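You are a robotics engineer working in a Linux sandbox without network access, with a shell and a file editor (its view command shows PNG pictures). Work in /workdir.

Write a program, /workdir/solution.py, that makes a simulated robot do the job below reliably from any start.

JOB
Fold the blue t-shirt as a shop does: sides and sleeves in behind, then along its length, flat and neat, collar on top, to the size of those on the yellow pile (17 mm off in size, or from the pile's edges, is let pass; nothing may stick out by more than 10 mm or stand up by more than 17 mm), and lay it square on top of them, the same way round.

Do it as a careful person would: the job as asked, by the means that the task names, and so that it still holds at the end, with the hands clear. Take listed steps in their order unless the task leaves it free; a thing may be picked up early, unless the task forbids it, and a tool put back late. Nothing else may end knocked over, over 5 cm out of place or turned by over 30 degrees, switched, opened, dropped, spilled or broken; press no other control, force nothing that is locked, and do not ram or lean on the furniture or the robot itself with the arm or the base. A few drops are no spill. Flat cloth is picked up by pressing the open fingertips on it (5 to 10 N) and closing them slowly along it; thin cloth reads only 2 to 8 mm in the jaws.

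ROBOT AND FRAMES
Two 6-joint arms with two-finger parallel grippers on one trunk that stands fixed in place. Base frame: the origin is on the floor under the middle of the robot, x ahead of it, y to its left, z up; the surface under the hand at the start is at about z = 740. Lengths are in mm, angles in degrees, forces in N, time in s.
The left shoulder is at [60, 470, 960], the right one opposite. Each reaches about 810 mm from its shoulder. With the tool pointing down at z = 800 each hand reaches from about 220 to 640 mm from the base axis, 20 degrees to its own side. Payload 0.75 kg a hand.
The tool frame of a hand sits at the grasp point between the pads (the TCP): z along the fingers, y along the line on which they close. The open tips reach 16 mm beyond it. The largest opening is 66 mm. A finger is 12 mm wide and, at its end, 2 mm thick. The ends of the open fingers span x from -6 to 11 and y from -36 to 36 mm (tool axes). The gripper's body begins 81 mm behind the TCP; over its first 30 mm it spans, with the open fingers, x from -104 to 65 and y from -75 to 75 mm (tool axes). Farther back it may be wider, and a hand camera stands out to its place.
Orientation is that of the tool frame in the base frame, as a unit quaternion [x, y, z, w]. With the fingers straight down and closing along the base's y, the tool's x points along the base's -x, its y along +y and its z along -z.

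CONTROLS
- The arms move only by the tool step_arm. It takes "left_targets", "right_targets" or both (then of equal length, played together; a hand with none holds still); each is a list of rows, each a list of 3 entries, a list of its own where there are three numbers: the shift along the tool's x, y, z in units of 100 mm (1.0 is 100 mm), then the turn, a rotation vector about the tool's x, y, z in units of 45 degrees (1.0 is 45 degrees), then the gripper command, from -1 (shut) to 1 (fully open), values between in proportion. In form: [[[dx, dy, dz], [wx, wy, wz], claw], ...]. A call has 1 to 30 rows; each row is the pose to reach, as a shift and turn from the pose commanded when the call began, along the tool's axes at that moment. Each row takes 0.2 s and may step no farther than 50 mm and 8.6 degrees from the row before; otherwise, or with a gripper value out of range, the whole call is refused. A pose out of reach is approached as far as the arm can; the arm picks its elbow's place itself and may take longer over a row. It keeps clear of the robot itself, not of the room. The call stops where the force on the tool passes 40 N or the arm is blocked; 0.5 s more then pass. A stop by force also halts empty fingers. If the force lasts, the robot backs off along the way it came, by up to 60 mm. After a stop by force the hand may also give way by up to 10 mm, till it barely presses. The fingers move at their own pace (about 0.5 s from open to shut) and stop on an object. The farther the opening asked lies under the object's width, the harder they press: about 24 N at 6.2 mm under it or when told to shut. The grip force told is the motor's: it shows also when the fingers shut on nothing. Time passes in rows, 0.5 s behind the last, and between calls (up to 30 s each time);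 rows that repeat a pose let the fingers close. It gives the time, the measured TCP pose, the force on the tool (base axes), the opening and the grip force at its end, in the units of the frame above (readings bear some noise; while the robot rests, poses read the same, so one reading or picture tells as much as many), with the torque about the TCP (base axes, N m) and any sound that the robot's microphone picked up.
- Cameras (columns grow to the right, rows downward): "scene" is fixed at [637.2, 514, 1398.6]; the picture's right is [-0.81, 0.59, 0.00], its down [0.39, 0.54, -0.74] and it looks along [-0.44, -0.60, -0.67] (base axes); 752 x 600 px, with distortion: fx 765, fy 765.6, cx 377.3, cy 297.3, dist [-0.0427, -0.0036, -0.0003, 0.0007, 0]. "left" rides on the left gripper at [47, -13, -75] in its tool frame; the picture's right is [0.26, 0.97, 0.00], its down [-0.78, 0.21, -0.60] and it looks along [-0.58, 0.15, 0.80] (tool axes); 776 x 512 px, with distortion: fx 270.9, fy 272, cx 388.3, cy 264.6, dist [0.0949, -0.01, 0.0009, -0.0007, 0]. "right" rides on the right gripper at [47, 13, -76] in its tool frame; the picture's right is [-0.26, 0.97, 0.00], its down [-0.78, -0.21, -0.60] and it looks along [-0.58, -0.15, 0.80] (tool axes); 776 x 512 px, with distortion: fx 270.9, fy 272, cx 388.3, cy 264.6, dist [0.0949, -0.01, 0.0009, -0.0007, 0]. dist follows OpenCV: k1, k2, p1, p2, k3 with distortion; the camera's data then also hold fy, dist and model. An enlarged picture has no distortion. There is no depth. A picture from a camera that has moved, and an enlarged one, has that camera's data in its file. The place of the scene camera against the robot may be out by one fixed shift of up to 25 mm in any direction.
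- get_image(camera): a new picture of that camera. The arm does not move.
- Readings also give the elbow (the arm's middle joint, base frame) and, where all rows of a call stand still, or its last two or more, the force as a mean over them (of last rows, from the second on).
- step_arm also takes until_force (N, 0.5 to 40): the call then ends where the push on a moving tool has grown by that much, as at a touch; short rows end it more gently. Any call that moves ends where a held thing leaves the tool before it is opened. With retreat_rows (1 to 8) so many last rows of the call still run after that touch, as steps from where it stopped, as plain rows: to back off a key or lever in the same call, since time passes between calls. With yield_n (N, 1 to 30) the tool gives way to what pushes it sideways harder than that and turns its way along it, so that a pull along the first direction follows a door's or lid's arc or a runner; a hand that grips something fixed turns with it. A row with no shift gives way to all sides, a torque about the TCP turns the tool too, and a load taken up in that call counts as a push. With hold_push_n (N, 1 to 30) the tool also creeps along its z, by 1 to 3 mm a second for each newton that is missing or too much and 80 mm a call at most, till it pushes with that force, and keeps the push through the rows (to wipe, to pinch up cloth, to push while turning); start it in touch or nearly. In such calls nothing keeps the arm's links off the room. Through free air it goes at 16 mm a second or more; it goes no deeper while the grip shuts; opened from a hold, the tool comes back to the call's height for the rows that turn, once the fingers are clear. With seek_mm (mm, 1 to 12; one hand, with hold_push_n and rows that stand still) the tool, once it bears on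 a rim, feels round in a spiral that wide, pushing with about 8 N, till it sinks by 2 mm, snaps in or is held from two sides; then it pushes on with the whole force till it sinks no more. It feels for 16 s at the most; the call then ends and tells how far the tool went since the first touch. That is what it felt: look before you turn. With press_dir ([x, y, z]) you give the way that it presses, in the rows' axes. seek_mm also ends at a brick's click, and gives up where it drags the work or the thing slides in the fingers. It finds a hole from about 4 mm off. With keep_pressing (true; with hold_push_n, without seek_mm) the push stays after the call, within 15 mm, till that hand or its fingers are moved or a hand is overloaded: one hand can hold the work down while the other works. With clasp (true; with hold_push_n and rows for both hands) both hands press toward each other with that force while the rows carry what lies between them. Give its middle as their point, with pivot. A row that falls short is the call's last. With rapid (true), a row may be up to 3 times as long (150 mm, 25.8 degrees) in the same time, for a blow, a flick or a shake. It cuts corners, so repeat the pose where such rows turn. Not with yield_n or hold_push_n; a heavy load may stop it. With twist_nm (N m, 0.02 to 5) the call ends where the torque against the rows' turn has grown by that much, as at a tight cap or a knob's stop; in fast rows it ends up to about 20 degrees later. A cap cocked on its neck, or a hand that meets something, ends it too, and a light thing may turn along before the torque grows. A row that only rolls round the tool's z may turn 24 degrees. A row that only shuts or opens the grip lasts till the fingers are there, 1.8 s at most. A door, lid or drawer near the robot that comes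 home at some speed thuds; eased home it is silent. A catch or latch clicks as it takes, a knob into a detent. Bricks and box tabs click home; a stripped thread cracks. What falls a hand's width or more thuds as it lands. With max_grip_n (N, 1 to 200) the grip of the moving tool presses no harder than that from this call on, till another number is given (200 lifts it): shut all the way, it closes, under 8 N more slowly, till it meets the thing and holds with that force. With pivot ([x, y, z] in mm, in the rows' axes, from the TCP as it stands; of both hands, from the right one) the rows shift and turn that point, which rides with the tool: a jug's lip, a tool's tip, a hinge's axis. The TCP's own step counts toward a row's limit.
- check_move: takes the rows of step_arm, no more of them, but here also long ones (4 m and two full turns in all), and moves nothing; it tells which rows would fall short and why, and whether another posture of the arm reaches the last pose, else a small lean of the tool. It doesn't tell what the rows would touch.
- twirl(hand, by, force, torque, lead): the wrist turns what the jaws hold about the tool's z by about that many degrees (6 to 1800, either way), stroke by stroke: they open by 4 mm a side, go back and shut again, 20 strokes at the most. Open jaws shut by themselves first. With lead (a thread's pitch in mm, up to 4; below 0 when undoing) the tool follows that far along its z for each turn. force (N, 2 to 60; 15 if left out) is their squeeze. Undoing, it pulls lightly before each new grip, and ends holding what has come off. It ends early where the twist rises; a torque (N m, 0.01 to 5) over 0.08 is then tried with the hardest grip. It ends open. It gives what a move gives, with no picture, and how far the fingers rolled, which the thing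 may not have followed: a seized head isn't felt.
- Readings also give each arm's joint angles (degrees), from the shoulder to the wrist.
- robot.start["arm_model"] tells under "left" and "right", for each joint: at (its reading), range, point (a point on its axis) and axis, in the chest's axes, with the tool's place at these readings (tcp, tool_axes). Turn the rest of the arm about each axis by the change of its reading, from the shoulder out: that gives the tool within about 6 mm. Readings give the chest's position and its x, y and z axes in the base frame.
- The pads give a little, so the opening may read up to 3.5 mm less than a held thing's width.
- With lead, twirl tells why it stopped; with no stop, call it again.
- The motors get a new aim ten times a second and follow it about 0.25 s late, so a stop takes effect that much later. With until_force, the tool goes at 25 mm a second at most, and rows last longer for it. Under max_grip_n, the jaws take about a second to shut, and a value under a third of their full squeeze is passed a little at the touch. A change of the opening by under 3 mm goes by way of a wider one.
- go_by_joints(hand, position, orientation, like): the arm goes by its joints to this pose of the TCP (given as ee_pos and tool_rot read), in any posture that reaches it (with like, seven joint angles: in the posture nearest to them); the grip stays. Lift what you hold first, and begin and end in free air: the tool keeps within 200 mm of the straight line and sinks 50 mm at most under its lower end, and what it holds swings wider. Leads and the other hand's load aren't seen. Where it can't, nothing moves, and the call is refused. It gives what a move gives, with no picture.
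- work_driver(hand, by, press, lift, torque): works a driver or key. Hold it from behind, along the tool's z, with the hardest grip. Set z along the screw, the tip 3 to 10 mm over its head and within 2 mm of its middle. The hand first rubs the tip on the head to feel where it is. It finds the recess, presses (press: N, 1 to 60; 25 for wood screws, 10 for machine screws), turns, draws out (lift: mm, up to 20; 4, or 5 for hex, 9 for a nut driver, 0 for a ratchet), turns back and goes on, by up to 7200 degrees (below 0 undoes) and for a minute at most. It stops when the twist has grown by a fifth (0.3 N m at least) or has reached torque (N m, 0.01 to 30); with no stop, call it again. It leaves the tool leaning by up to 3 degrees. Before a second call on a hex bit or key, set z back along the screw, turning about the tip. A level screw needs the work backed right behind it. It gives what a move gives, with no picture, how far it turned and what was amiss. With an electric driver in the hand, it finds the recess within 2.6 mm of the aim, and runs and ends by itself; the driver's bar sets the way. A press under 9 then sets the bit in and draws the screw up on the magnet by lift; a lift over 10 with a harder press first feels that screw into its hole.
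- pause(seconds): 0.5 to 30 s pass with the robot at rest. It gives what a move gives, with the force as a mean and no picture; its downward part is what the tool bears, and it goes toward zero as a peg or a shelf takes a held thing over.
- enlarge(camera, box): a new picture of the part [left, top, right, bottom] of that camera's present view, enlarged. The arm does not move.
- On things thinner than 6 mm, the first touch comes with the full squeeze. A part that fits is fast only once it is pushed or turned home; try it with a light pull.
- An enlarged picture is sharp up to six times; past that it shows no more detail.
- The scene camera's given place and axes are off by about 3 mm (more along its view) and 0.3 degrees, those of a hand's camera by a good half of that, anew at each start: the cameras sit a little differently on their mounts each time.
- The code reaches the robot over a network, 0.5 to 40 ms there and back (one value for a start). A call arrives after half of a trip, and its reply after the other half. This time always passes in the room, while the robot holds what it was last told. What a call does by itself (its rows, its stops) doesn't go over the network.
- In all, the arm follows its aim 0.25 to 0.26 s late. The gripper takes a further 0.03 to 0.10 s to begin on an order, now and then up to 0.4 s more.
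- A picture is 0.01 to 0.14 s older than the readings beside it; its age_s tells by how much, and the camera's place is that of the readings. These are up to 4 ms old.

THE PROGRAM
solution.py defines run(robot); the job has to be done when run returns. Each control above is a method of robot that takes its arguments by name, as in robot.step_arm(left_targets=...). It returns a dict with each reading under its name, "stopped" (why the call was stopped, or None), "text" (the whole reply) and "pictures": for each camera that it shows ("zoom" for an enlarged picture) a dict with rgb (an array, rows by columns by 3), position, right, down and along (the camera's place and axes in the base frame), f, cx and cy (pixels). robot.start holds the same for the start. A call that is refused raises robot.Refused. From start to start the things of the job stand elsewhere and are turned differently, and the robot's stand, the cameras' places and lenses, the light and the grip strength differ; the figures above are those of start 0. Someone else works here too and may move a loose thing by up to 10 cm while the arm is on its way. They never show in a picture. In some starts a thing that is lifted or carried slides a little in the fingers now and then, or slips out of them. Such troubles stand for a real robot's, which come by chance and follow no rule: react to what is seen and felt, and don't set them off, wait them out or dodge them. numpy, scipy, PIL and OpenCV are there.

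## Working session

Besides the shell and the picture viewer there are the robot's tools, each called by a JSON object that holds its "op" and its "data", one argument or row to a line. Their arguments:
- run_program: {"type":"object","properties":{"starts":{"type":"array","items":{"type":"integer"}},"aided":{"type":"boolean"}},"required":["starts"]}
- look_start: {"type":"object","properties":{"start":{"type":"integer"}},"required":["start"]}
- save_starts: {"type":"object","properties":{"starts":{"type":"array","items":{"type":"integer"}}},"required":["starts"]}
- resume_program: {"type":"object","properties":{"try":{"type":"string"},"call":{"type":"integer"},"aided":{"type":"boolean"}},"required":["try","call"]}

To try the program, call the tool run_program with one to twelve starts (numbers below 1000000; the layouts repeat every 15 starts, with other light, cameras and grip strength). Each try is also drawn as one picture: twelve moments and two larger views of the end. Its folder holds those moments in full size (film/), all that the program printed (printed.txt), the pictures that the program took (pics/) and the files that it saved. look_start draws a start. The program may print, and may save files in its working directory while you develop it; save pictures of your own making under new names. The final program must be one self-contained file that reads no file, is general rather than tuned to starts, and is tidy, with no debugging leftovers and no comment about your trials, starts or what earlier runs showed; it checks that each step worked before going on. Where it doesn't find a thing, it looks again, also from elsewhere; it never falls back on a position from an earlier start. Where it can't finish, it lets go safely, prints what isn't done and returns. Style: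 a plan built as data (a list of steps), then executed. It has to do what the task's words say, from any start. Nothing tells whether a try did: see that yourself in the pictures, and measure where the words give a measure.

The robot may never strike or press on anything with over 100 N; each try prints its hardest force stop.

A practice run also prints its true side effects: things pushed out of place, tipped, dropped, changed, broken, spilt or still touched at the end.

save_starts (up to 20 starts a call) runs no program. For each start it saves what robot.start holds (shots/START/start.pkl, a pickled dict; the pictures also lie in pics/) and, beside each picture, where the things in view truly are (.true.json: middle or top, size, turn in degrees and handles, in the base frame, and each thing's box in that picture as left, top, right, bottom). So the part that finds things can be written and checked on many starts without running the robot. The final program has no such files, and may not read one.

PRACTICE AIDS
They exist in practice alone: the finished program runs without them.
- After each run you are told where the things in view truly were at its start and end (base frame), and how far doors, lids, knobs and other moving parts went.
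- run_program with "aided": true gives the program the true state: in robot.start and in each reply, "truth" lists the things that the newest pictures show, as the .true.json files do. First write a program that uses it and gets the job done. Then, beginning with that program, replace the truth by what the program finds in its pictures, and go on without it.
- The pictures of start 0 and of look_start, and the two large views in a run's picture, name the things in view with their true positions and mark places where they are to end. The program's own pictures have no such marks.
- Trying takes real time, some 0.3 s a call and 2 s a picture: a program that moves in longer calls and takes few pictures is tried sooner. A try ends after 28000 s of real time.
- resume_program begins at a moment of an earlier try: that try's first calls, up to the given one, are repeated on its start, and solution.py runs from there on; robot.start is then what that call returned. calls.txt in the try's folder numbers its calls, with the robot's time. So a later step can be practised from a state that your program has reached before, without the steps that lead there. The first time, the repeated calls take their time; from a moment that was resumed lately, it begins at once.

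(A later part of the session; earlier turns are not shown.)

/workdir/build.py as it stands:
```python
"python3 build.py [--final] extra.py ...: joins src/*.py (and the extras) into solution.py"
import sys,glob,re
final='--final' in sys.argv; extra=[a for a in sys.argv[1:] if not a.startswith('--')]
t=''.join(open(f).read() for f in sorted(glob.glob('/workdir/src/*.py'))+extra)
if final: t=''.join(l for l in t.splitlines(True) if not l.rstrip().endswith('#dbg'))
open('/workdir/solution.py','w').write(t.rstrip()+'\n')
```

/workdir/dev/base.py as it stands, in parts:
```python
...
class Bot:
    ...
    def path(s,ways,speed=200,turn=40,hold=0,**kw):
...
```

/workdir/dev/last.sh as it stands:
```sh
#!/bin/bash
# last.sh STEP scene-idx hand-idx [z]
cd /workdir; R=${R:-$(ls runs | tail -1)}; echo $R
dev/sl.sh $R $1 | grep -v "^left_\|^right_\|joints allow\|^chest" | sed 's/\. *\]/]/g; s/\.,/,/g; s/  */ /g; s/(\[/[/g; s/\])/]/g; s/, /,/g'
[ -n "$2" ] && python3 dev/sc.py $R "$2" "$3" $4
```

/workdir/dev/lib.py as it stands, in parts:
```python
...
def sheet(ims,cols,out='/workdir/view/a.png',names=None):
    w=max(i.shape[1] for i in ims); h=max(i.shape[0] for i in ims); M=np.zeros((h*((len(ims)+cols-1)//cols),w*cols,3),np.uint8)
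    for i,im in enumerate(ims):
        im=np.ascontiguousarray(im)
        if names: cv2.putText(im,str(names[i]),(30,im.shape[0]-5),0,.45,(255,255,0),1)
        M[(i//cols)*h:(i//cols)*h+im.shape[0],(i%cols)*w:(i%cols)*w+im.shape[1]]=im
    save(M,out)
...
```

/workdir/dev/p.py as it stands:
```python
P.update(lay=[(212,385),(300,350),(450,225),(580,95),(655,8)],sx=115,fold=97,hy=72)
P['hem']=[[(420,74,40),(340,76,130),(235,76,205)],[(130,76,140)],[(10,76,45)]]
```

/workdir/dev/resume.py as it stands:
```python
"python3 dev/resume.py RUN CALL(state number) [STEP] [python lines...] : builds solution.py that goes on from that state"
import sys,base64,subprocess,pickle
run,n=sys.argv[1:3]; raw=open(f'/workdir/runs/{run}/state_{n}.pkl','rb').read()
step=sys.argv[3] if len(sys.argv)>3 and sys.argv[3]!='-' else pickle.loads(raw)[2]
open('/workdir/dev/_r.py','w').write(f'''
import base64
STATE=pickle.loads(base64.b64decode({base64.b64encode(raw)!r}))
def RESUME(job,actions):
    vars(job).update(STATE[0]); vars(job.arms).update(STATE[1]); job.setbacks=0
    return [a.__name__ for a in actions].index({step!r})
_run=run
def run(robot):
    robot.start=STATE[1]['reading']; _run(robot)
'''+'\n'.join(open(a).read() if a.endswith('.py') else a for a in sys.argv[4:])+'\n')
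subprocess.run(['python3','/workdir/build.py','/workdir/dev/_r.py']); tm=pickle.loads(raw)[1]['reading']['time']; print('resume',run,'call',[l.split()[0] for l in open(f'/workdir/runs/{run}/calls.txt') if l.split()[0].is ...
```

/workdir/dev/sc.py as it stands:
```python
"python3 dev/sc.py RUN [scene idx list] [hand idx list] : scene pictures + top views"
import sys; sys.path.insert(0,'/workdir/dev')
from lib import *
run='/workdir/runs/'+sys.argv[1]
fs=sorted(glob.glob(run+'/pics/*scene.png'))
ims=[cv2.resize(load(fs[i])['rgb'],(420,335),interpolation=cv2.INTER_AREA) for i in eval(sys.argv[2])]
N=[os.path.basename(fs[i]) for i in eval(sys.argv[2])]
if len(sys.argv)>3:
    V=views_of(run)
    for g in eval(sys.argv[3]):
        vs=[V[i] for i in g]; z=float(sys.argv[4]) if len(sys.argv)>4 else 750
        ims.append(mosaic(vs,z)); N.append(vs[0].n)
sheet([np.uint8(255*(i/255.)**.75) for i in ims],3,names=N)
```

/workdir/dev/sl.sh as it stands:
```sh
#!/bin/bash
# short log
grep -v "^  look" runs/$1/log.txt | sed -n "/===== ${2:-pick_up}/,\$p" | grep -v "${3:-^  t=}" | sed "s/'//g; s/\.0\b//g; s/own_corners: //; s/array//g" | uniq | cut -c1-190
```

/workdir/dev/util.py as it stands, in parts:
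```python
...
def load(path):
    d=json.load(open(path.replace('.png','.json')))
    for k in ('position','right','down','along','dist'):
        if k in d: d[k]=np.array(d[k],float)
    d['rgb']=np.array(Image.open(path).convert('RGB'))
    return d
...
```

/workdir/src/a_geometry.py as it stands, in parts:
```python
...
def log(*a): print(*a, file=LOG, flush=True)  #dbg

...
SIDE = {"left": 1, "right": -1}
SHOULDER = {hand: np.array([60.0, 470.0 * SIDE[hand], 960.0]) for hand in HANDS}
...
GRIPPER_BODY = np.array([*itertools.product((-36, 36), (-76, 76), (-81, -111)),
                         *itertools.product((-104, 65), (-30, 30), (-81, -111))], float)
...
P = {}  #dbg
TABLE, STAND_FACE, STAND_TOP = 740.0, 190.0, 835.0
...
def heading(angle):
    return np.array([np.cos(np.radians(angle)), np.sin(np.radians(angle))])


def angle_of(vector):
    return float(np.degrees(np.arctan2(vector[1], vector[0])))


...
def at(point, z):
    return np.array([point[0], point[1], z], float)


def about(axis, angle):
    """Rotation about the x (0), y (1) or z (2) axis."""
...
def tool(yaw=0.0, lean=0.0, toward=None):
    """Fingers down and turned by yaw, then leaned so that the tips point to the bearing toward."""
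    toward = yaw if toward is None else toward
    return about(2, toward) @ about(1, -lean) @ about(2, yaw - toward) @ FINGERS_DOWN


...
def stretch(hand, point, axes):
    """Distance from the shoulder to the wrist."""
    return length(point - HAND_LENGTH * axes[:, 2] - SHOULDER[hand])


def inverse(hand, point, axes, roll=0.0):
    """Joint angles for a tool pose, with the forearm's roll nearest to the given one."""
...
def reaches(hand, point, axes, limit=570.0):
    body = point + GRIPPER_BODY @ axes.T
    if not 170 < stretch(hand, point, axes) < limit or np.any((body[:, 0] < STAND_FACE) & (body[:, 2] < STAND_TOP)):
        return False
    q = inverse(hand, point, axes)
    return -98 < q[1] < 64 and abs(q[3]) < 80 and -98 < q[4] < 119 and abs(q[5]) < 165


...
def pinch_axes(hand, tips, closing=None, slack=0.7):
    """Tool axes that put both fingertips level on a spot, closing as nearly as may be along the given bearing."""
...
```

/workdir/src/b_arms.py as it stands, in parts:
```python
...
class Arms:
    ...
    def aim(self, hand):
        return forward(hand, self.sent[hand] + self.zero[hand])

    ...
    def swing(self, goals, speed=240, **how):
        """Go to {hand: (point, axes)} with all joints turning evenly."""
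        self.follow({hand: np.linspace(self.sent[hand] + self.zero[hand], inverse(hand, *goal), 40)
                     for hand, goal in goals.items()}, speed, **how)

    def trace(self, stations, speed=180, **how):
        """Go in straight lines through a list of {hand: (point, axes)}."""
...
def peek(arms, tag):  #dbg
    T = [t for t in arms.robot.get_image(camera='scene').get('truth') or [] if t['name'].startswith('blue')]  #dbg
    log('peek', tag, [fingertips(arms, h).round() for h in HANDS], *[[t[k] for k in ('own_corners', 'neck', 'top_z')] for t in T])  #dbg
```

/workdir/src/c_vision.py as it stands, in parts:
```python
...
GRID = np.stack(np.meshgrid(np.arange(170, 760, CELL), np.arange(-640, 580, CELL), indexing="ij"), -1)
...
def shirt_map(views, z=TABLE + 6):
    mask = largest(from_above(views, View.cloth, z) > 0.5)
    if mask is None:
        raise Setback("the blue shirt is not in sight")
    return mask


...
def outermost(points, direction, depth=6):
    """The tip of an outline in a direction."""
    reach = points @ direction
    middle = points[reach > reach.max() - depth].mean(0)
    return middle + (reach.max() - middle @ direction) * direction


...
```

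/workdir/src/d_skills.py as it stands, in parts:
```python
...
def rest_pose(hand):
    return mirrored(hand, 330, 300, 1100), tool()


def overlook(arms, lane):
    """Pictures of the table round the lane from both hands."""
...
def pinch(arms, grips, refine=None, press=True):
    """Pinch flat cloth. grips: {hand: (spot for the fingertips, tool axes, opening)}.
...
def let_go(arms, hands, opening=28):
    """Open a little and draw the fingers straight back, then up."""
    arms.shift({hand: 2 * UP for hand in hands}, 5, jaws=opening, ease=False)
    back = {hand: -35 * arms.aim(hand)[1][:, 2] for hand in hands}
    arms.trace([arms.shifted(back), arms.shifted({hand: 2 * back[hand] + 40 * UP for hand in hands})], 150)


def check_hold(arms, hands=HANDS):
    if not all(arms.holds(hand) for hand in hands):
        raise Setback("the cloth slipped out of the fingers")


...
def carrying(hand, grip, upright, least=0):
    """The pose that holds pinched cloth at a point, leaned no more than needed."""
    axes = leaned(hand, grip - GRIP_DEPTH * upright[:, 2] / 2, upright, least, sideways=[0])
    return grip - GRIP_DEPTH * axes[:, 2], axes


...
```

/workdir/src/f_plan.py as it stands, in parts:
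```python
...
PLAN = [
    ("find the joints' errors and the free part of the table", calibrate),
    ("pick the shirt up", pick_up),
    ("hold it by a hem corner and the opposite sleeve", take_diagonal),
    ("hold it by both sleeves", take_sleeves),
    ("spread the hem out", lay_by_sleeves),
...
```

View /workdir/view/a.png

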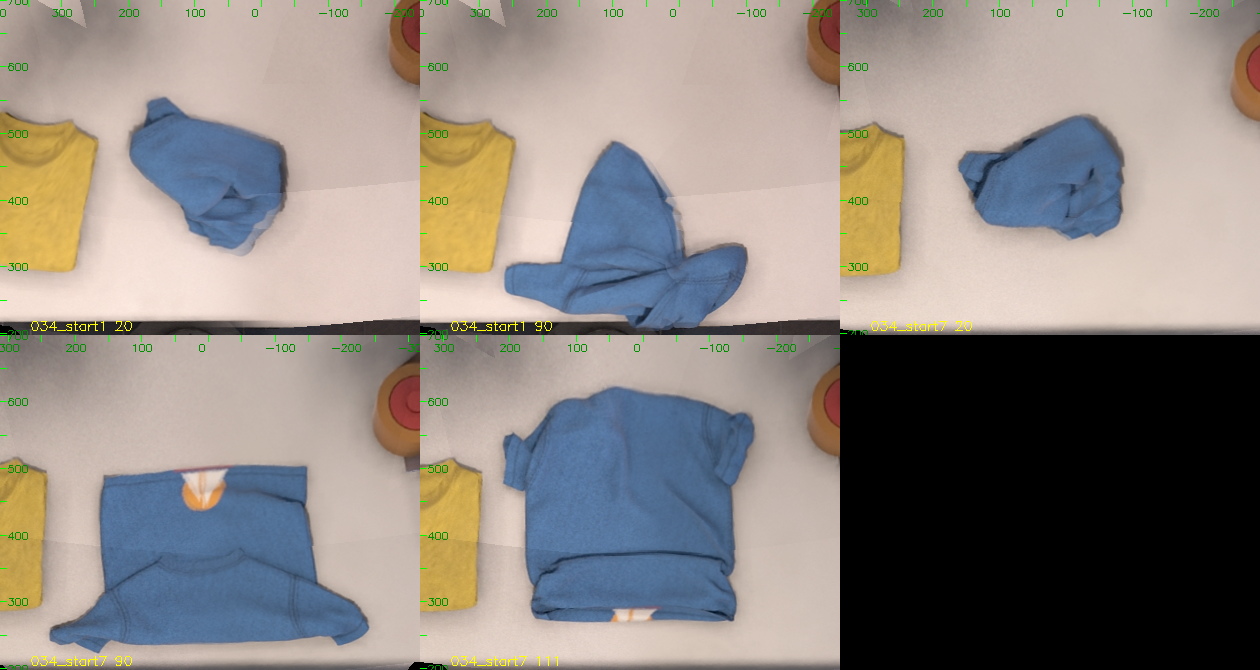

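```bash
cd /workdir; cat > dev/v2.py <<'E'
import sys; sys.path.insert(0,'/workdir/dev')
from lib import *
import pickle
st=pickle.load(open('/workdir/shots/7/start.pkl','rb')) if os.path.exists('/workdir/shots/7/start.pkl') else None
print([(j['range']) for j in st['arm_model']['left']['joints']] if st and 'joints' in st['arm_model']['left'] else st['arm_model']['left'])
for lean in (40,48,52,56):
    for r in range(660,780,15):
        tips=at(SHOULDER['left'][:2]+r*heading(-35),740); ax=tool(-35,lean); p=tips-16*ax[:,2]
        print(lean,r,round(stretch('left',p,ax)),inverse('left',p,ax).round(), round(min((p+GRIPPER_BODY@ax.T)[:,2])))
E
python3 dev/v2.py | cut -c1-400
```

```text
{'at': [50.32, 8.43, 0.0, 82.1, 0.02, 90.7, 50.17], 'range': [[-175.0, 175.0], [-104.0, 70.0], [0.0, 0.0], [2.0, 178.0], [-175.0, 175.0], [-105.0, 126.0], [-175.0, 175.0]], 'point': [[60.0, 470.0, -48.0], [60.0, 470.0, 0.0], [60.0, 470.0, 0.0], [125.7, 390.8, 288.0], [253.4, 236.9, 286.2], [317.3, 159.9, 285.2], [315.8, 161.7, 180.5]], 'axis': [[0.0, 0.0, -1.0], [0.7696, 0.6385, 0.0], [0.0, 0.0, 0
40 660 524 [-35.  55.  71.  -0.  14.   0.] 773
40 675 539 [-35.  58.  66.  -0.  17.   0.] 773
40 690 554 [-35.  61.  59.  -0.  20.   0.] 773
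40 705 569 [-35.  64.  52.  -0.  24.   0.] 773
40 720 584 [-35.  69.  42.  -0.  29.   0.] 773
40 735 599 [-35.  75.  29.  -0.  36.   0.] 773
40 750 614 [-35.  81.  18.  -0.  42.   0.] 773
40 765 629 [-35.  80.  18.  -0.  42.   0.] 773
48 660 505 [-35.  54.  78.   0.  -0.  -0.] 757
48 675 520 [-35.  57.  73.  -0.   2.   0.] 757
48 690 535 [-35.  59.  67.  -0.   6.   0.] 757
48 705 550 [-35.  62.  61.  -0.   9.   0.] 757
48 720 565 [-35.  65.  54.  -0.  13.   0.] 757
48 735 580 [-35.  69.  45.  -0.  17.   0.] 757
48 750 595 [-35.  75.  34.  -0.  23.   0.] 757
48 765 609 [-35.  83.  18.  -0.  32.   0.] 757
52 660 498 [-35.  54.  81.   0.  -7.  -0.] 748
52 675 512 [-35.  57.  76.   0.  -4.  -0.] 748
52 690 527 [-35.  59.  70.   0.  -1.  -0.] 748
52 705 542 [-35.  62.  64.   0.   2.  -0.] 748
52 720 557 [-35.  65.  58.   0.   6.  -0.] 748
52 735 572 [-35.  68.  50.   0.  10.  -0.] 748
52 750 587 [-35.  73.  40.   0.  15.  -0.] 748
52 765 601 [-35.  80.  25.   0.  23.  -0.] 748
56 660 491 [-35.  55.  83.   0. -14.  -0.] 740
56 675 506 [-35.  57.  78.   0. -11.  -0.] 740
56 690 521 [-35.  59.  73.   0.  -8.  -0.] 740
56 705 535 [-35.  62.  67.   0.  -5.  -0.] 740
56 720 550 [-35.  65.  61.   0.  -1.  -0.] 740
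56 735 565 [-35.  68.  54.  -0.   2.   0.] 740
56 750 580 [-35.  72.  45.  -0.   7.   0.] 740
56 765 595 [-35.  77.  34.  -0.  13.   0.] 740
```

```bash
cd /workdir; sed -i 's/-98 < q\[1\] < 64/-98 < q[1] < 67.5/' src/a_geometry.py; sed -i 's/hy=72/hy=80/' dev/p.py; cat >> dev/p.py <<'E'
P['hem']=[[(400,82,40),(330,82,130)],[(235,82,205)],[(130,82,140)],[(10,82,45)]]
E
python3 dev/resume.py 040_start7 36 - dev/p.py
```

```text
resume 040_start7 call ['138'] fold_hem
```

{"op": "resume_program", "data": {
  "try": "040_start7",
  "call": 138,
  "aided": true
}}

```text
start 7: the program ran to its end; ended at 283 s after 30 calls; force stops 0; side effects: none; picture: runs/041_start7/film.png
truly, at the start (base frame, mm): blue t-shirt middle [423.0, 50.0, 768.0], its own corners (two of the hem, then the upper outer ends) [[493.0, 16.0, 742.0], [396.0, 16.0, 741.0], [459.0, 129.0, 741.0], [460.0, 83.0, 777.0]], the middle of its top edge [447.0, 87.0, 769.0], 22% lying open; folded yellow t-shirt middle [399.0, 338.0, 771.0], turned -90.0 degrees; folded yellow t-shirt middle [409.0, 341.0, 750.0], turned -93.0 degrees; red tape gun middle [539.0, -306.0, 769.0], turned 10.0 degrees
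truly, at the end (base frame, mm): blue t-shirt middle [324.0, -25.0, 754.0], its own corners (two of the hem, then the upper outer ends) [[199.0, -180.0, 743.0], [225.0, 63.0, 764.0], [329.0, 21.0, 756.0], [332.0, -62.0, 760.0]], the middle of its top edge [249.0, -16.0, 742.0], 32% lying open
truly, parts that move: brown carton left top flap turns from 90 (shut) to 0 (open) degrees: 0 at the start, 0 to 0 on the way, 0 at the end; brown carton left wall turns from 90 (shut) to 0 (open) degrees: 2 at the start, 2 to 2 on the way, 2 at the end; brown carton front top flap turns from 90 (shut) to 0 (open) degrees: 0 at the start, 0 to 0 on the way, 0 at the end; brown carton left bottom flap turns from 90 (shut) to 0 (open) degrees: 0 at the start, 0 to 0 on the way, 0 at the end; brown carton front bottom flap turns from 90 (shut) to 0 (open) degrees: 0 at the start, 0 to 0 on the way, 0 at the end; light switch rocker turns from -7 (shut) to 7 (open) degrees: 7 at the start, 7 to 7 on the way, 7 at the end
```

```bash
cd /workdir; dev/last.sh fold_hem "[-5,-4,-3,-2,-1]" "[range(-4,0)]" 770
```

```text
041_start7
===== fold_hem call 1 t 244.2
 truth {[[614,-178,744],[638,115,752],[318,24,758],[329,-55,769]],neck: [236,-13,742],lies_open: 0.58,top_z: 781}
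hem 220 -27 {left: [631,53,740],right: [ 637. ,-106.5,740]}
pinch miss {left: [ 1.3,-3.1,6.5],right: [1. ,3.5,8.3]}
peek (330,82,130) [[542,55,853],[ 545,-104,860]] [[[545,-167,873],[556,72,858],[332,20,758],[347,-58,770]],[249,-16,742],883]
peek (235,82,205) [[455,52,940],[ 457,-106,941]] [[[460,-168,954],[470,68,942],[332,20,758],[347,-58,770]],[249,-16,742],963]
peek (130,82,140) [[348,52,879],[ 349,-109,884]] [[[354,-172,899],[364,68,882],[332,20,758],[348,-57,771]],[249,-16,742],906]
peek (10,82,45) [[231,53,799],[ 232,-106,799]] [[[233,-173,815],[242,73,802],[328,21,756],[329,-60,761]],[249,-16,742],820]
===== take_packet call 24 t 278.5
 truth {[[199,-180,743],[225,63,764],[329,21,756],[332,-62,760]],neck: [249,-16,742],lies_open: 0.32,top_z: 788}
peek end [[ 298,136,1153],[ 295,-198,1155]] [[[199,-180,743],[225,63,764],[329,21,756],[332,-62,760]],[249,-16,742],788]
===== end call 31
```

View /workdir/view/a.png

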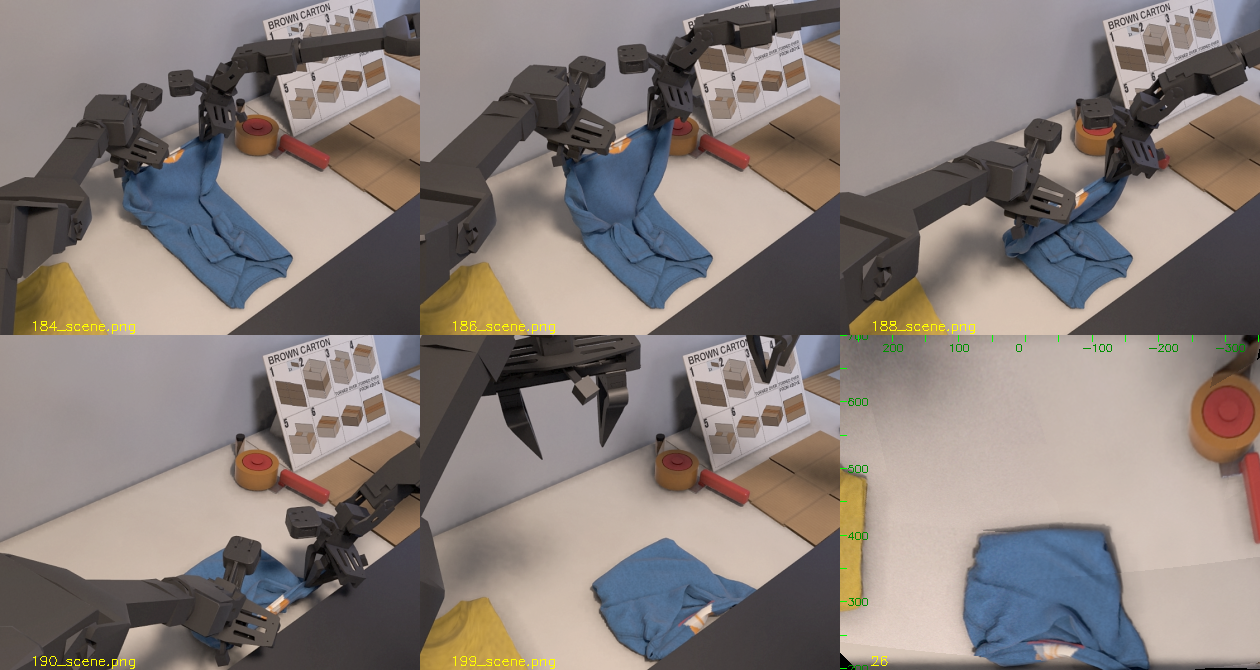

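```bash
cd /workdir; cat > dev/p.py <<'E'
P.update(lay=[(212,385),(300,350),(450,225),(580,95),(655,8)],sx=115,fold=97,hy=110)
P['hem']=[[(385,105,45,40,50),(320,85,115,35,10)],[(235,68,175,30,-50)],[(140,62,140,25,-95)],[(45,62,45,25,-95)]]
E
python3 dev/resume.py 040_start7 36 - dev/p.py
```

```text
resume 040_start7 call ['138'] fold_hem
```

{"op": "resume_program", "data": {
  "try": "040_start7",
  "call": 138,
  "aided": true
}}

```text
start 7: the program ran to its end; ended at 283 s after 30 calls; force stops 0; side effects: none; picture: runs/042_start7/film.png
truly, at the start (base frame, mm): blue t-shirt middle [423.0, 50.0, 768.0], its own corners (two of the hem, then the upper outer ends) [[493.0, 16.0, 742.0], [396.0, 16.0, 741.0], [459.0, 129.0, 741.0], [460.0, 83.0, 777.0]], the middle of its top edge [447.0, 87.0, 769.0], 22% lying open; folded yellow t-shirt middle [399.0, 338.0, 771.0], turned -90.0 degrees; folded yellow t-shirt middle [409.0, 341.0, 750.0], turned -93.0 degrees; red tape gun middle [539.0, -306.0, 769.0], turned 10.0 degrees
truly, at the end (base frame, mm): blue t-shirt middle [344.0, -24.0, 757.0], its own corners (two of the hem, then the upper outer ends) [[224.0, -64.0, 745.0], [228.0, 49.0, 751.0], [325.0, 25.0, 753.0], [328.0, -58.0, 755.0]], the middle of its top edge [244.0, -15.0, 742.0], 24% lying open
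truly, parts that move: brown carton left wall turns from 90 (shut) to 0 (open) degrees: 2 at the start, 2 to 2 on the way, 2 at the end; light switch rocker turns from -7 (shut) to 7 (open) degrees: 7 at the start, 7 to 7 on the way, 7 at the end; brown carton left top flap turns from 90 (shut) to 0 (open) degrees: 0 at the start, 0 to 0 on the way, 0 at the end; brown carton front top flap turns from 90 (shut) to 0 (open) degrees: 0 at the start, 0 to 0 on the way, 0 at the end; brown carton left bottom flap turns from 90 (shut) to 0 (open) degrees: 0 at the start, 0 to 0 on the way, 0 at the end; brown carton front bottom flap turns from 90 (shut) to 0 (open) degrees: 0 at the start, 0 to 0 on the way, 0 at the end
```

```bash
cd /workdir; dev/last.sh fold_hem "[-5,-4,-3,-2,-1]" "[range(-4,0)]" 770
```

```text
042_start7
===== fold_hem call 1 t 244.2
 truth {[[614,-178,744],[638,115,752],[318,24,758],[329,-55,769]],neck: [236,-13,742],lies_open: 0.58,top_z: 781}
hem 220 -27 {left: [631,83,740],right: [ 631. ,-135.1,740]}
pinch miss {left: [-1.4,-2.6,6.3],right: [ 0.7,-0.7,8.2]}
peek (320,85,115,35,10) [[541,64,841],[ 539,-117,847]] [[[514,-142,851],[522,76,847],[328,23,758],[346,-55,771]],[244,-15,742],866]
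peek (235,68,175,30,-50) [[457,43,907],[458,-97,910]] [[[420,-95,924],[440,40,922],[328,23,758],[346,-55,771]],[244,-15,742],942]
peek (140,62,140,25,-95) [[363,38,877],[364,-93,880]] [[[338,-69,903],[358,28,898],[328,23,758],[346,-55,771]],[244,-15,742],917]
peek (45,62,45,25,-95) [[269,35,796],[267,-92,797]] [[[243,-70,818],[265,25,819],[323,24,755],[328,-58,757]],[244,-15,742],836]
===== take_packet call 24 t 277.4
 truth {[[224,-64,745],[228,49,751],[325,25,753],[328,-58,755]],neck: [244,-15,742],lies_open: 0.24,top_z: 801}
peek end [[ 296,132,1153],[ 294,-200,1154]] [[[224,-64,745],[228,49,751],[325,25,753],[328,-58,755]],[244,-15,742],801]
===== end call 31
```

View /workdir/view/a.png

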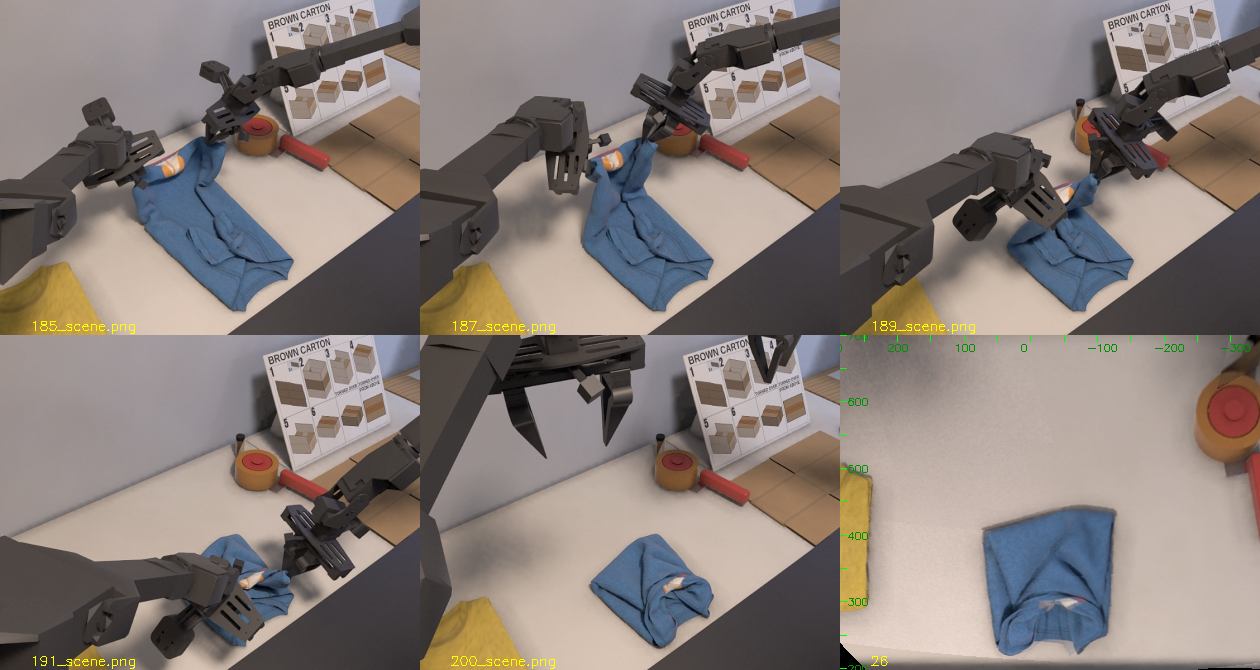

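```bash
cd /workdir; cat > dev/q1.py <<'E'
def fold_hem(job):
    arms = job.arms
    points = GRID[shirt_map(overlook(arms, job.centre))]
    top = points[:, 0].min()
    line = np.mean(np.percentile(points[points[:, 0] < top + 70, 1], [2, 98]))
    points = points[points[:, 0] > points[:, 0].max() - 90]
    for hand, roll, end in (("left", 0, 25), ("right", 75, 5)):
        outward = 55 * SIDE[hand]
        spot = at(outermost(points, heading(outward)) - 6 * heading(outward), TABLE)
        log('hem', top, line, spot)
        pinch(arms, {hand: (spot, pinch_axes(hand, spot, outward), 40)})
        check_hold(arms, [hand])
        axes = arms.aim(hand)[1]
        st = []
        for aside, h, part in ((135, 30, 0), (95, 55, .4), (50, 45, .8), (end, 22, 1)):
            p, a = carrying(hand, np.array([620, line + SIDE[hand] * aside, TABLE + 18 + h]), axes)
            st.append({hand: (p, a @ about(2, SIDE[hand] * roll * part))})
        arms.trace(st, 100); peek(arms, hand)
        let_go(arms, [hand]); peek(arms, hand)
        arms.swing({hand: rest_pose(hand)})
PLAN[-2] = ('x', fold_hem)
E
python3 dev/resume.py 040_start7 36 - dev/p.py dev/q1.py
```

```text
resume 040_start7 call ['138'] fold_hem
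```

{"op": "resume_program", "data": {
  "try": "040_start7",
  "call": 138,
  "aided": true
}}

```text
start 7: the program ran to its end; ended at 277 s after 23 calls; force stops 0; side effects: boat tee is still touched; picture: runs/043_start7/film.png
truly, at the start (base frame, mm): blue t-shirt middle [423.0, 50.0, 768.0], its own corners (two of the hem, then the upper outer ends) [[493.0, 16.0, 742.0], [396.0, 16.0, 741.0], [459.0, 129.0, 741.0], [460.0, 83.0, 777.0]], the middle of its top edge [447.0, 87.0, 769.0], 22% lying open; folded yellow t-shirt middle [399.0, 338.0, 771.0], turned -90.0 degrees; folded yellow t-shirt middle [409.0, 341.0, 750.0], turned -93.0 degrees; red tape gun middle [539.0, -306.0, 769.0], turned 10.0 degrees
truly, at the end (base frame, mm): blue t-shirt middle [433.0, -23.0, 749.0], its own corners (two of the hem, then the upper outer ends) [[635.0, -179.0, 742.0], [630.0, 15.0, 770.0], [321.0, 25.0, 759.0], [333.0, -60.0, 766.0]], the middle of its top edge [236.0, -13.0, 742.0], 55% lying open; red tape gun middle [539.0, -306.0, 769.0], turned 10.0 degrees; folded yellow t-shirt middle [399.0, 338.0, 771.0], turned -90.0 degrees; brown carton left top flap middle [435.0, -455.0, 749.0], turned to 0.0 degrees (shut 90.0, open 0.0); folded yellow t-shirt middle [409.0, 341.0, 750.0], turned -93.0 degrees; brown carton front top flap middle [439.0, -490.0, 742.0], turned to 0.0 degrees (shut 90.0, open 0.0); brown carton left wall middle [345.0, -455.0, 749.0], turned to 2.0 degrees (shut 90.0, open 0.0); brown carton middle [345.0, -490.0, 742.0], turned -90.0 degrees; leaflet middle [629.0, -595.0, 873.0], turned -90.0 degrees
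truly, parts that move: brown carton left wall turns from 90 (shut) to 0 (open) degrees: 2 at the start, 2 to 2 on the way, 2 at the end; light switch rocker turns from -7 (shut) to 7 (open) degrees: 7 at the start, 7 to 7 on the way, 7 at the end; brown carton left top flap turns from 90 (shut) to 0 (open) degrees: 0 at the start, 0 to 0 on the way, 0 at the end; brown carton front top flap turns from 90 (shut) to 0 (open) degrees: 0 at the start, 0 to 0 on the way, 0 at the end
x: the cloth slipped out of the fingers
```

```bash
cd /workdir; dev/last.sh fold_hem "[-5,-4,-3,-2,-1]" "[range(-4,0)]" 755
```

```text
043_start7
===== fold_hem call 1 t 244.2
 truth {[[614,-178,744],[638,115,752],[318,24,758],[329,-55,769]],neck: [236,-13,742],lies_open: 0.58,top_z: 781}
hem 220 -27 [628.8 106.3 740]
pinch miss {left: [-0.8,0.3,4.3]}
peek left [[621,3,762],[ 296,-200,1157]] [[[621,-173,743],[626,6,775],[321,26,759],[332,-54,769]],[236,-13,742],784]
peek left [[575,39,831],[ 296,-200,1157]] [[[621,-173,743],[630,15,770],[321,26,759],[332,-54,769]],[236,-13,742],780]
hem 220 -27 [ 613.8 -174.8 740]
pinch miss {right: [-0.3,1.8,5.3]}
SETBACK the cloth slipped out of the fingersTraceback (most recent call last):
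  File "/workdir/dev/sc.py", line 6, in <module>
    ims=[cv2.resize(load(fs[i])['rgb'],(420,335),interpolation=cv2.INTER_AREA) for i in eval(sys.argv[2])]
                         ~~^^^
IndexError: list index out of range
```

View /workdir/view/a.png

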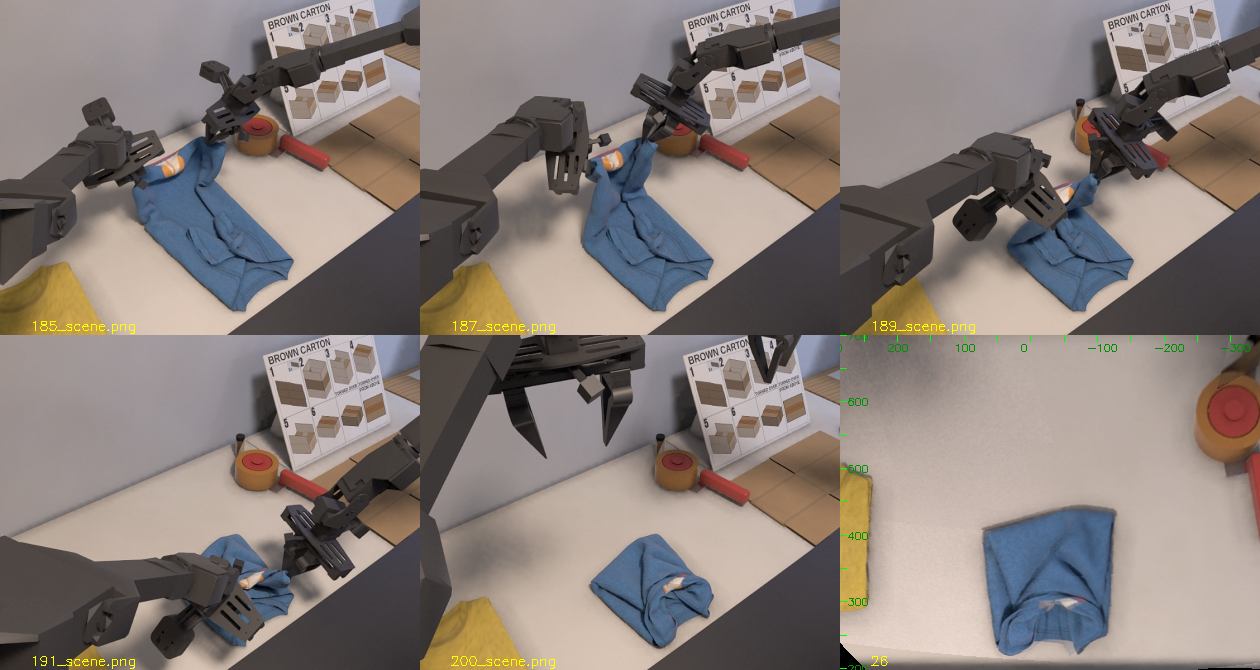

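```bash
cd /workdir; python3 - <<'E'
s=open('dev/sc.py').read()
s=s.replace("ims=[cv2","idx=[i for i in eval(sys.argv[2]) if -len(fs)<=i<len(fs)]\nims=[cv2").replace("for i in eval(sys.argv[2])]\nN=[os.path.basename(fs[i]) for i in eval(sys.argv[2])]","for i in idx]\nN=[os.path.basename(fs[i]) for i in idx]")
s=s.replace("sheet([np.uint8","ims+=[cv2.resize(np.array(Image.open(sorted(glob.glob(run+'/film/*.png'))[-1]).convert('RGB'))[:,70:570],(420,335))] if len(ims)%3 else []\nsheet([np.uint8")
s=s.replace("vs=[V[i] for i in g];","if not -len(V)<=g[0]<len(V): continue\n        vs=[V[i] for i in g];")
open('dev/sc.py','w').write(s)
E
python3 dev/sc.py 043_start7 "[-2,-1]"; tail -8 runs/043_start7/log.txt | cut -c1-150
```

```text
hem 220.0 -27.0 [ 613.8 -174.8  740. ]
  t=271.0 r=55 #20 r [ 609. -178.  830.] err [-0.1  1.1 -7. ] rot 1 w 64.1 F [-0.1, 0.2, 1.6] q [27. 50. 57.  3. 53. -9.]
  t=271.9 r=56 #21 r [ 609. -178.  795.] err [-0.5  0.9 -4.2] rot 1 w 64.1 F [1.1, 1.0, 2.0] q [ 27.  53.  59.   4.  49. -10.]
  t=273.2 r=56 #22 r [ 610. -179.  814.] err [ -5.6  -0.6 -25. ] rot 3 w 40.1 F [4.8, 3.2, -2.3] q [ 27.  51.  58.   4.  51. -10.]
  t=274.7 r=59 #23 r [ 610. -179.  763.] err [-0.9  2.6 -2.9] rot 1 w 40.1 F [1.4, 0.8, 5.2] q [ 27.  56.  59.   4.  45. -10.]
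pinch miss {'right': array([-0.3,  1.8,  5.3])}
  t=276.6 r=67 #24 r [ 610. -179.  763.] err [ 0.   3.1 -2.6] rot 0 w 0.0 F [2.9, 1.2, 6.8] q [ 27.  56.  59.   4.  45. -10.]
SETBACK the cloth slipped out of the fingersTraceback (most recent call last):
  File "/workdir/dev/sc.py", line 16, in <module>
    sheet([np.uint8(255*(i/255.)**.75) for i in ims],3,names=N)
    ~~~~~^^^^^^^^^^^^^^^^^^^^^^^^^^^^^^^^^^^^^^^^^^^^^^^^^^^^^^
  File "/workdir/dev/lib.py", line 31, in sheet
    if names: cv2.putText(im,str(names[i]),(30,im.shape[0]-5),0,.45,(255,255,0),1)
                                 ~~~~~^^^
IndexError: list index out of range
```

View /workdir/view/a.png

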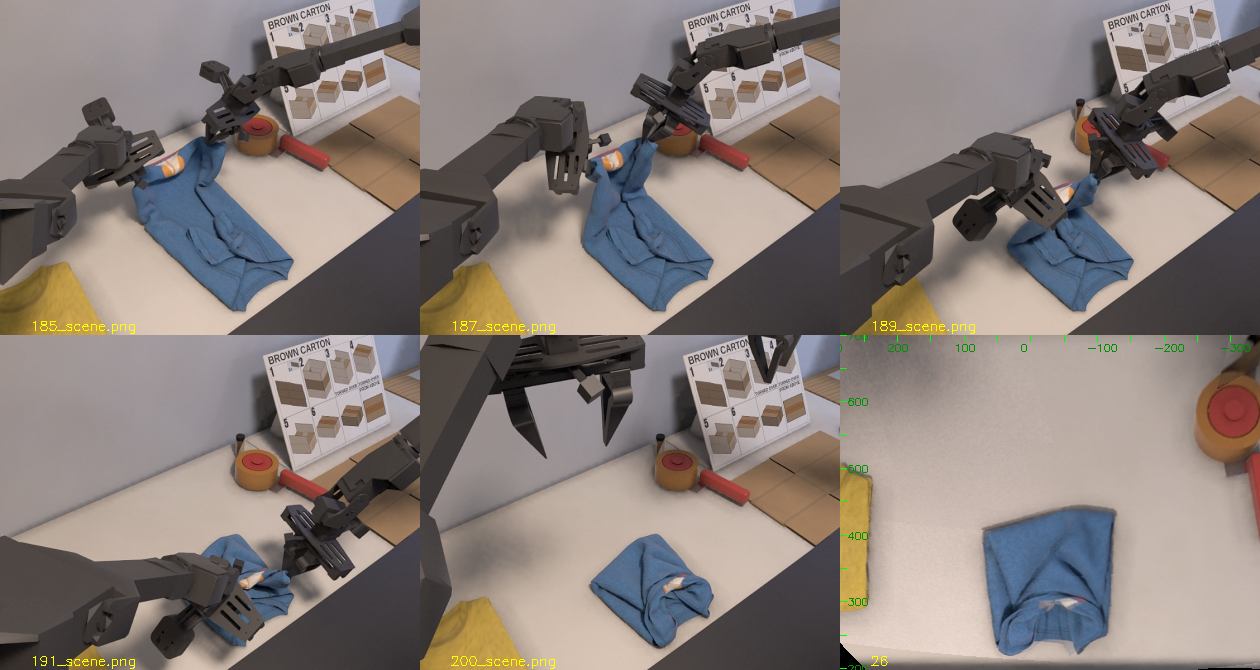

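```bash
cd /workdir; sed -i 's/names=N)/names=N+["end"])/' dev/sc.py; sed -i 's#^cd /workdir;#cd /workdir; rm -f view/a.png;#' dev/last.sh
sed -i 's/- 6 \* heading(outward), TABLE/- 14 * heading(outward), TABLE/; s/outward), 40)})/outward), 46)})/' dev/q1.py
python3 dev/resume.py 040_start7 36 - dev/p.py dev/q1.py
```

```text
resume 040_start7 call ['138'] fold_hem
```

{"op": "resume_program", "data": {
  "try": "040_start7",
  "call": 138,
  "aided": true
}}

```text
start 7: the program ran to its end; ended at 282 s after 23 calls; force stops 0; side effects: boat tee is still touched; picture: runs/044_start7/film.png
truly, at the start (base frame, mm): blue t-shirt middle [423.0, 50.0, 768.0], its own corners (two of the hem, then the upper outer ends) [[493.0, 16.0, 742.0], [396.0, 16.0, 741.0], [459.0, 129.0, 741.0], [460.0, 83.0, 777.0]], the middle of its top edge [447.0, 87.0, 769.0], 22% lying open; folded yellow t-shirt middle [399.0, 338.0, 771.0], turned -90.0 degrees; folded yellow t-shirt middle [409.0, 341.0, 750.0], turned -93.0 degrees; red tape gun middle [539.0, -306.0, 769.0], turned 10.0 degrees
truly, at the end (base frame, mm): blue t-shirt middle [435.0, -24.0, 749.0], its own corners (two of the hem, then the upper outer ends) [[638.0, -176.0, 742.0], [630.0, 24.0, 766.0], [322.0, 26.0, 759.0], [339.0, -63.0, 766.0]], the middle of its top edge [237.0, -13.0, 742.0], 55% lying open; red tape gun middle [539.0, -306.0, 769.0], turned 10.0 degrees; folded yellow t-shirt middle [399.0, 338.0, 771.0], turned -90.0 degrees; brown carton left top flap middle [435.0, -455.0, 749.0], turned to 0.0 degrees (shut 90.0, open 0.0); folded yellow t-shirt middle [409.0, 341.0, 750.0], turned -93.0 degrees; brown carton front top flap middle [439.0, -490.0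, 742.0], turned to 0.0 degrees (shut 90.0, open 0.0); brown carton left wall middle [345.0, -455.0, 749.0], turned to 2.0 degrees (shut 90.0, open 0.0); brown carton middle [345.0, -490.0, 742.0], turned -90.0 degrees; leaflet middle [629.0, -595.0, 873.0], turned -90.0 degrees
truly, parts that move: brown carton left wall turns from 90 (shut) to 0 (open) degrees: 2 at the start, 2 to 2 on the way, 2 at the end; light switch rocker turns from -7 (shut) to 7 (open) degrees: 7 at the start, 7 to 7 on the way, 7 at the end; brown carton left top flap turns from 90 (shut) to 0 (open) degrees: 0 at the start, 0 to 0 on the way, 0 at the end; brown carton front top flap turns from 90 (shut) to 0 (open) degrees: 0 at the start, 0 to 0 on the way, 0 at the end
x: the cloth slipped out of the fingers
```

```bash
cd /workdir; dev/last.sh fold_hem "[-5,-4,-3,-2,-1]" "[range(-4,0)]" 755
```

```text
044_start7
===== fold_hem call 1 t 244.2
 truth {[[614,-178,744],[638,115,752],[318,24,758],[329,-55,769]],neck: [236,-13,742],lies_open: 0.58,top_z: 781}
hem 220 -27 [625. 99.2 740]
pinch miss {left: [-2.5,0.2,5.3]}
peek left [[621,3,764],[ 296,-201,1158]] [[[624,-168,743],[628,6,773],[322,27,758],[333,-53,769]],[237,-13,742],784]
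peek left [[575,37,830],[ 296,-201,1158]] [[[624,-168,743],[630,24,766],[322,27,759],[333,-53,769]],[237,-13,742],780]
hem 220 -27 [ 609.5 -168.1 740]
pinch miss {right: [-0.6,1.3,5.6]}
SETBACK the cloth slipped out of the fingers
```

View /workdir/view/a.png

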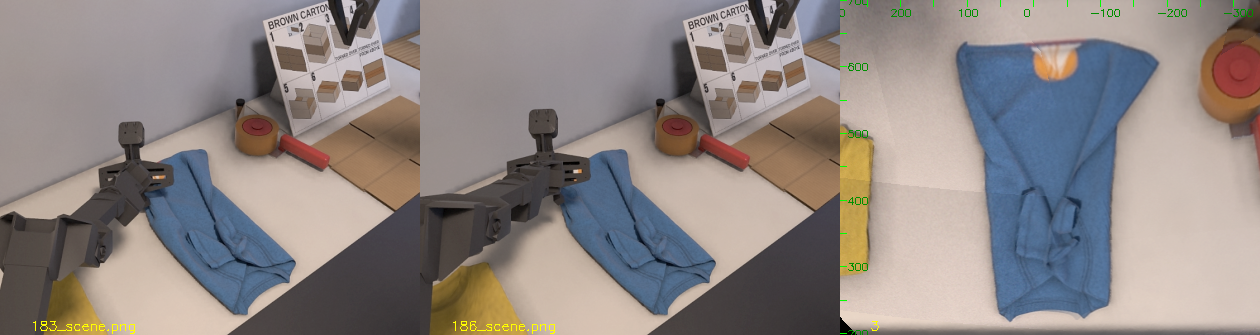

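```bash
cd /workdir; cat > dev/q1.py <<'E'
def fold_flaps(job):
    arms = job.arms
    for hand, roll, end in (("left", 0, 22), ("right", 75, 0)):
        points = GRID[shirt_map(overlook(arms, job.centre))]
        top = points[:, 0].min()
        line = np.mean(np.percentile(points[points[:, 0] < top + 70, 1], [2, 98]))
        points = points[points[:, 0] > points[:, 0].max() - 90]
        tip = outermost(points, heading(55 * SIDE[hand]))
        outward = angle_of(tip - points[np.linalg.norm(points - tip, axis=1) < 50].mean(0))
        spot = at(tip - 10 * heading(outward), TABLE)
        log('hem', top, line, spot, outward)
        pinch(arms, {hand: (spot, pinch_axes(hand, spot, outward), 44)})
        check_hold(arms, [hand])
        axes = arms.aim(hand)[1]
        st = []
        for aside, h, part in ((135, 30, 0), (95, 55, .4), (50, 45, .8), (end, 22, 1)):
            p, a = carrying(hand, np.array([620, line + SIDE[hand] * aside, TABLE + 18 + h]), axes)
            st.append({hand: (p, a @ about(2, SIDE[hand] * roll * part))})
        arms.trace(st, 100); peek(arms, hand)
        let_go(arms, [hand])
PLAN.insert(-2, ('x', fold_flaps))
P['hy']=50
P['hem']=[[(385,52,30,45,42),(300,52,105,40,45),(205,52,175,30,55)],[(110,52,100,25,60)],[(35,52,30,25,60)]]
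E
python3 dev/resume.py 040_start7 36 fold_flaps dev/p.py dev/q1.py
```

```text
resume 040_start7 call ['138'] fold_flaps
```

{"op": "resume_program", "data": {
  "try": "040_start7",
  "call": 138,
  "aided": true
}}

```text
start 7: the program ran to its end; ended at 269 s after 19 calls; force stops 0; side effects: none; picture: runs/045_start7/film.png
truly, at the start (base frame, mm): blue t-shirt middle [423.0, 50.0, 768.0], its own corners (two of the hem, then the upper outer ends) [[493.0, 16.0, 742.0], [396.0, 16.0, 741.0], [459.0, 129.0, 741.0], [460.0, 83.0, 777.0]], the middle of its top edge [447.0, 87.0, 769.0], 22% lying open; folded yellow t-shirt middle [399.0, 338.0, 771.0], turned -90.0 degrees; folded yellow t-shirt middle [409.0, 341.0, 750.0], turned -93.0 degrees; red tape gun middle [539.0, -306.0, 769.0], turned 10.0 degrees
truly, at the end (base frame, mm): blue t-shirt middle [432.0, -19.0, 749.0], its own corners (two of the hem, then the upper outer ends) [[623.0, -170.0, 744.0], [627.0, 18.0, 766.0], [321.0, 27.0, 759.0], [331.0, -53.0, 769.0]], the middle of its top edge [236.0, -13.0, 742.0], 53% lying open; folded yellow t-shirt middle [399.0, 338.0, 771.0], turned -90.0 degrees; folded yellow t-shirt middle [409.0, 341.0, 750.0], turned -93.0 degrees; red tape gun middle [539.0, -306.0, 769.0], turned 10.0 degrees
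truly, parts that move: brown carton left wall turns from 90 (shut) to 0 (open) degrees: 2 at the start, 2 to 2 on the way, 2 at the end; light switch rocker turns from -7 (shut) to 7 (open) degrees: 7 at the start, 7 to 7 on the way, 7 at the end
x: a move was cut short
```

```bash
cd /workdir; dev/last.sh fold_flaps "[1,2,3,4,5]" "[range(4,8),range(8,12),range(12,16)]" 755
```

```text
045_start7
===== fold_flaps call 1 t 244.2
 truth {[[614,-178,744],[638,115,752],[318,24,758],[329,-55,769]],neck: [236,-13,742],lies_open: 0.58,top_z: 781}
hem 220 -27 [625.7 103.7 740] 49.1103101498404
pinch miss {left: [0.5,0.4,4.4]}
peek left [[620,-0,763],[ 296,-200,1157]] [[[623,-170,743],[624,2,773],[321,26,759],[332,-53,769]],[236,-13,742],785]
STOP time: 267.4
left hand out of reach,approached as far as the arm can: row 1 (row 1: the arm cant take that pose from this posture; short by 16 mm and 3 degrees)
SETBACK a move was cut shortTraceback (most recent call last):
  File "/workdir/dev/sc.py", line 16, in <module>
    sheet([np.uint8(255*(i/255.)**.75) for i in ims],3,names=N+["end"])
    ~~~~~^^^^^^^^^^^^^^^^^^^^^^^^^^^^^^^^^^^^^^^^^^^^^^^^^^^^^^^^^^^^^^
  File "/workdir/dev/lib.py", line 28, in sheet
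    w=max(i.shape[1] for i in ims); h=max(i.shape[0] for i in ims); M=np.zeros((h*((len(ims)+cols-1)//cols),w*cols,3),np.uint8)
ValueError: max() iterable argument is empty
```

View /workdir/view/a.png

```text
The path /workdir/view/a.png does not exist. Please provide a valid path.
```

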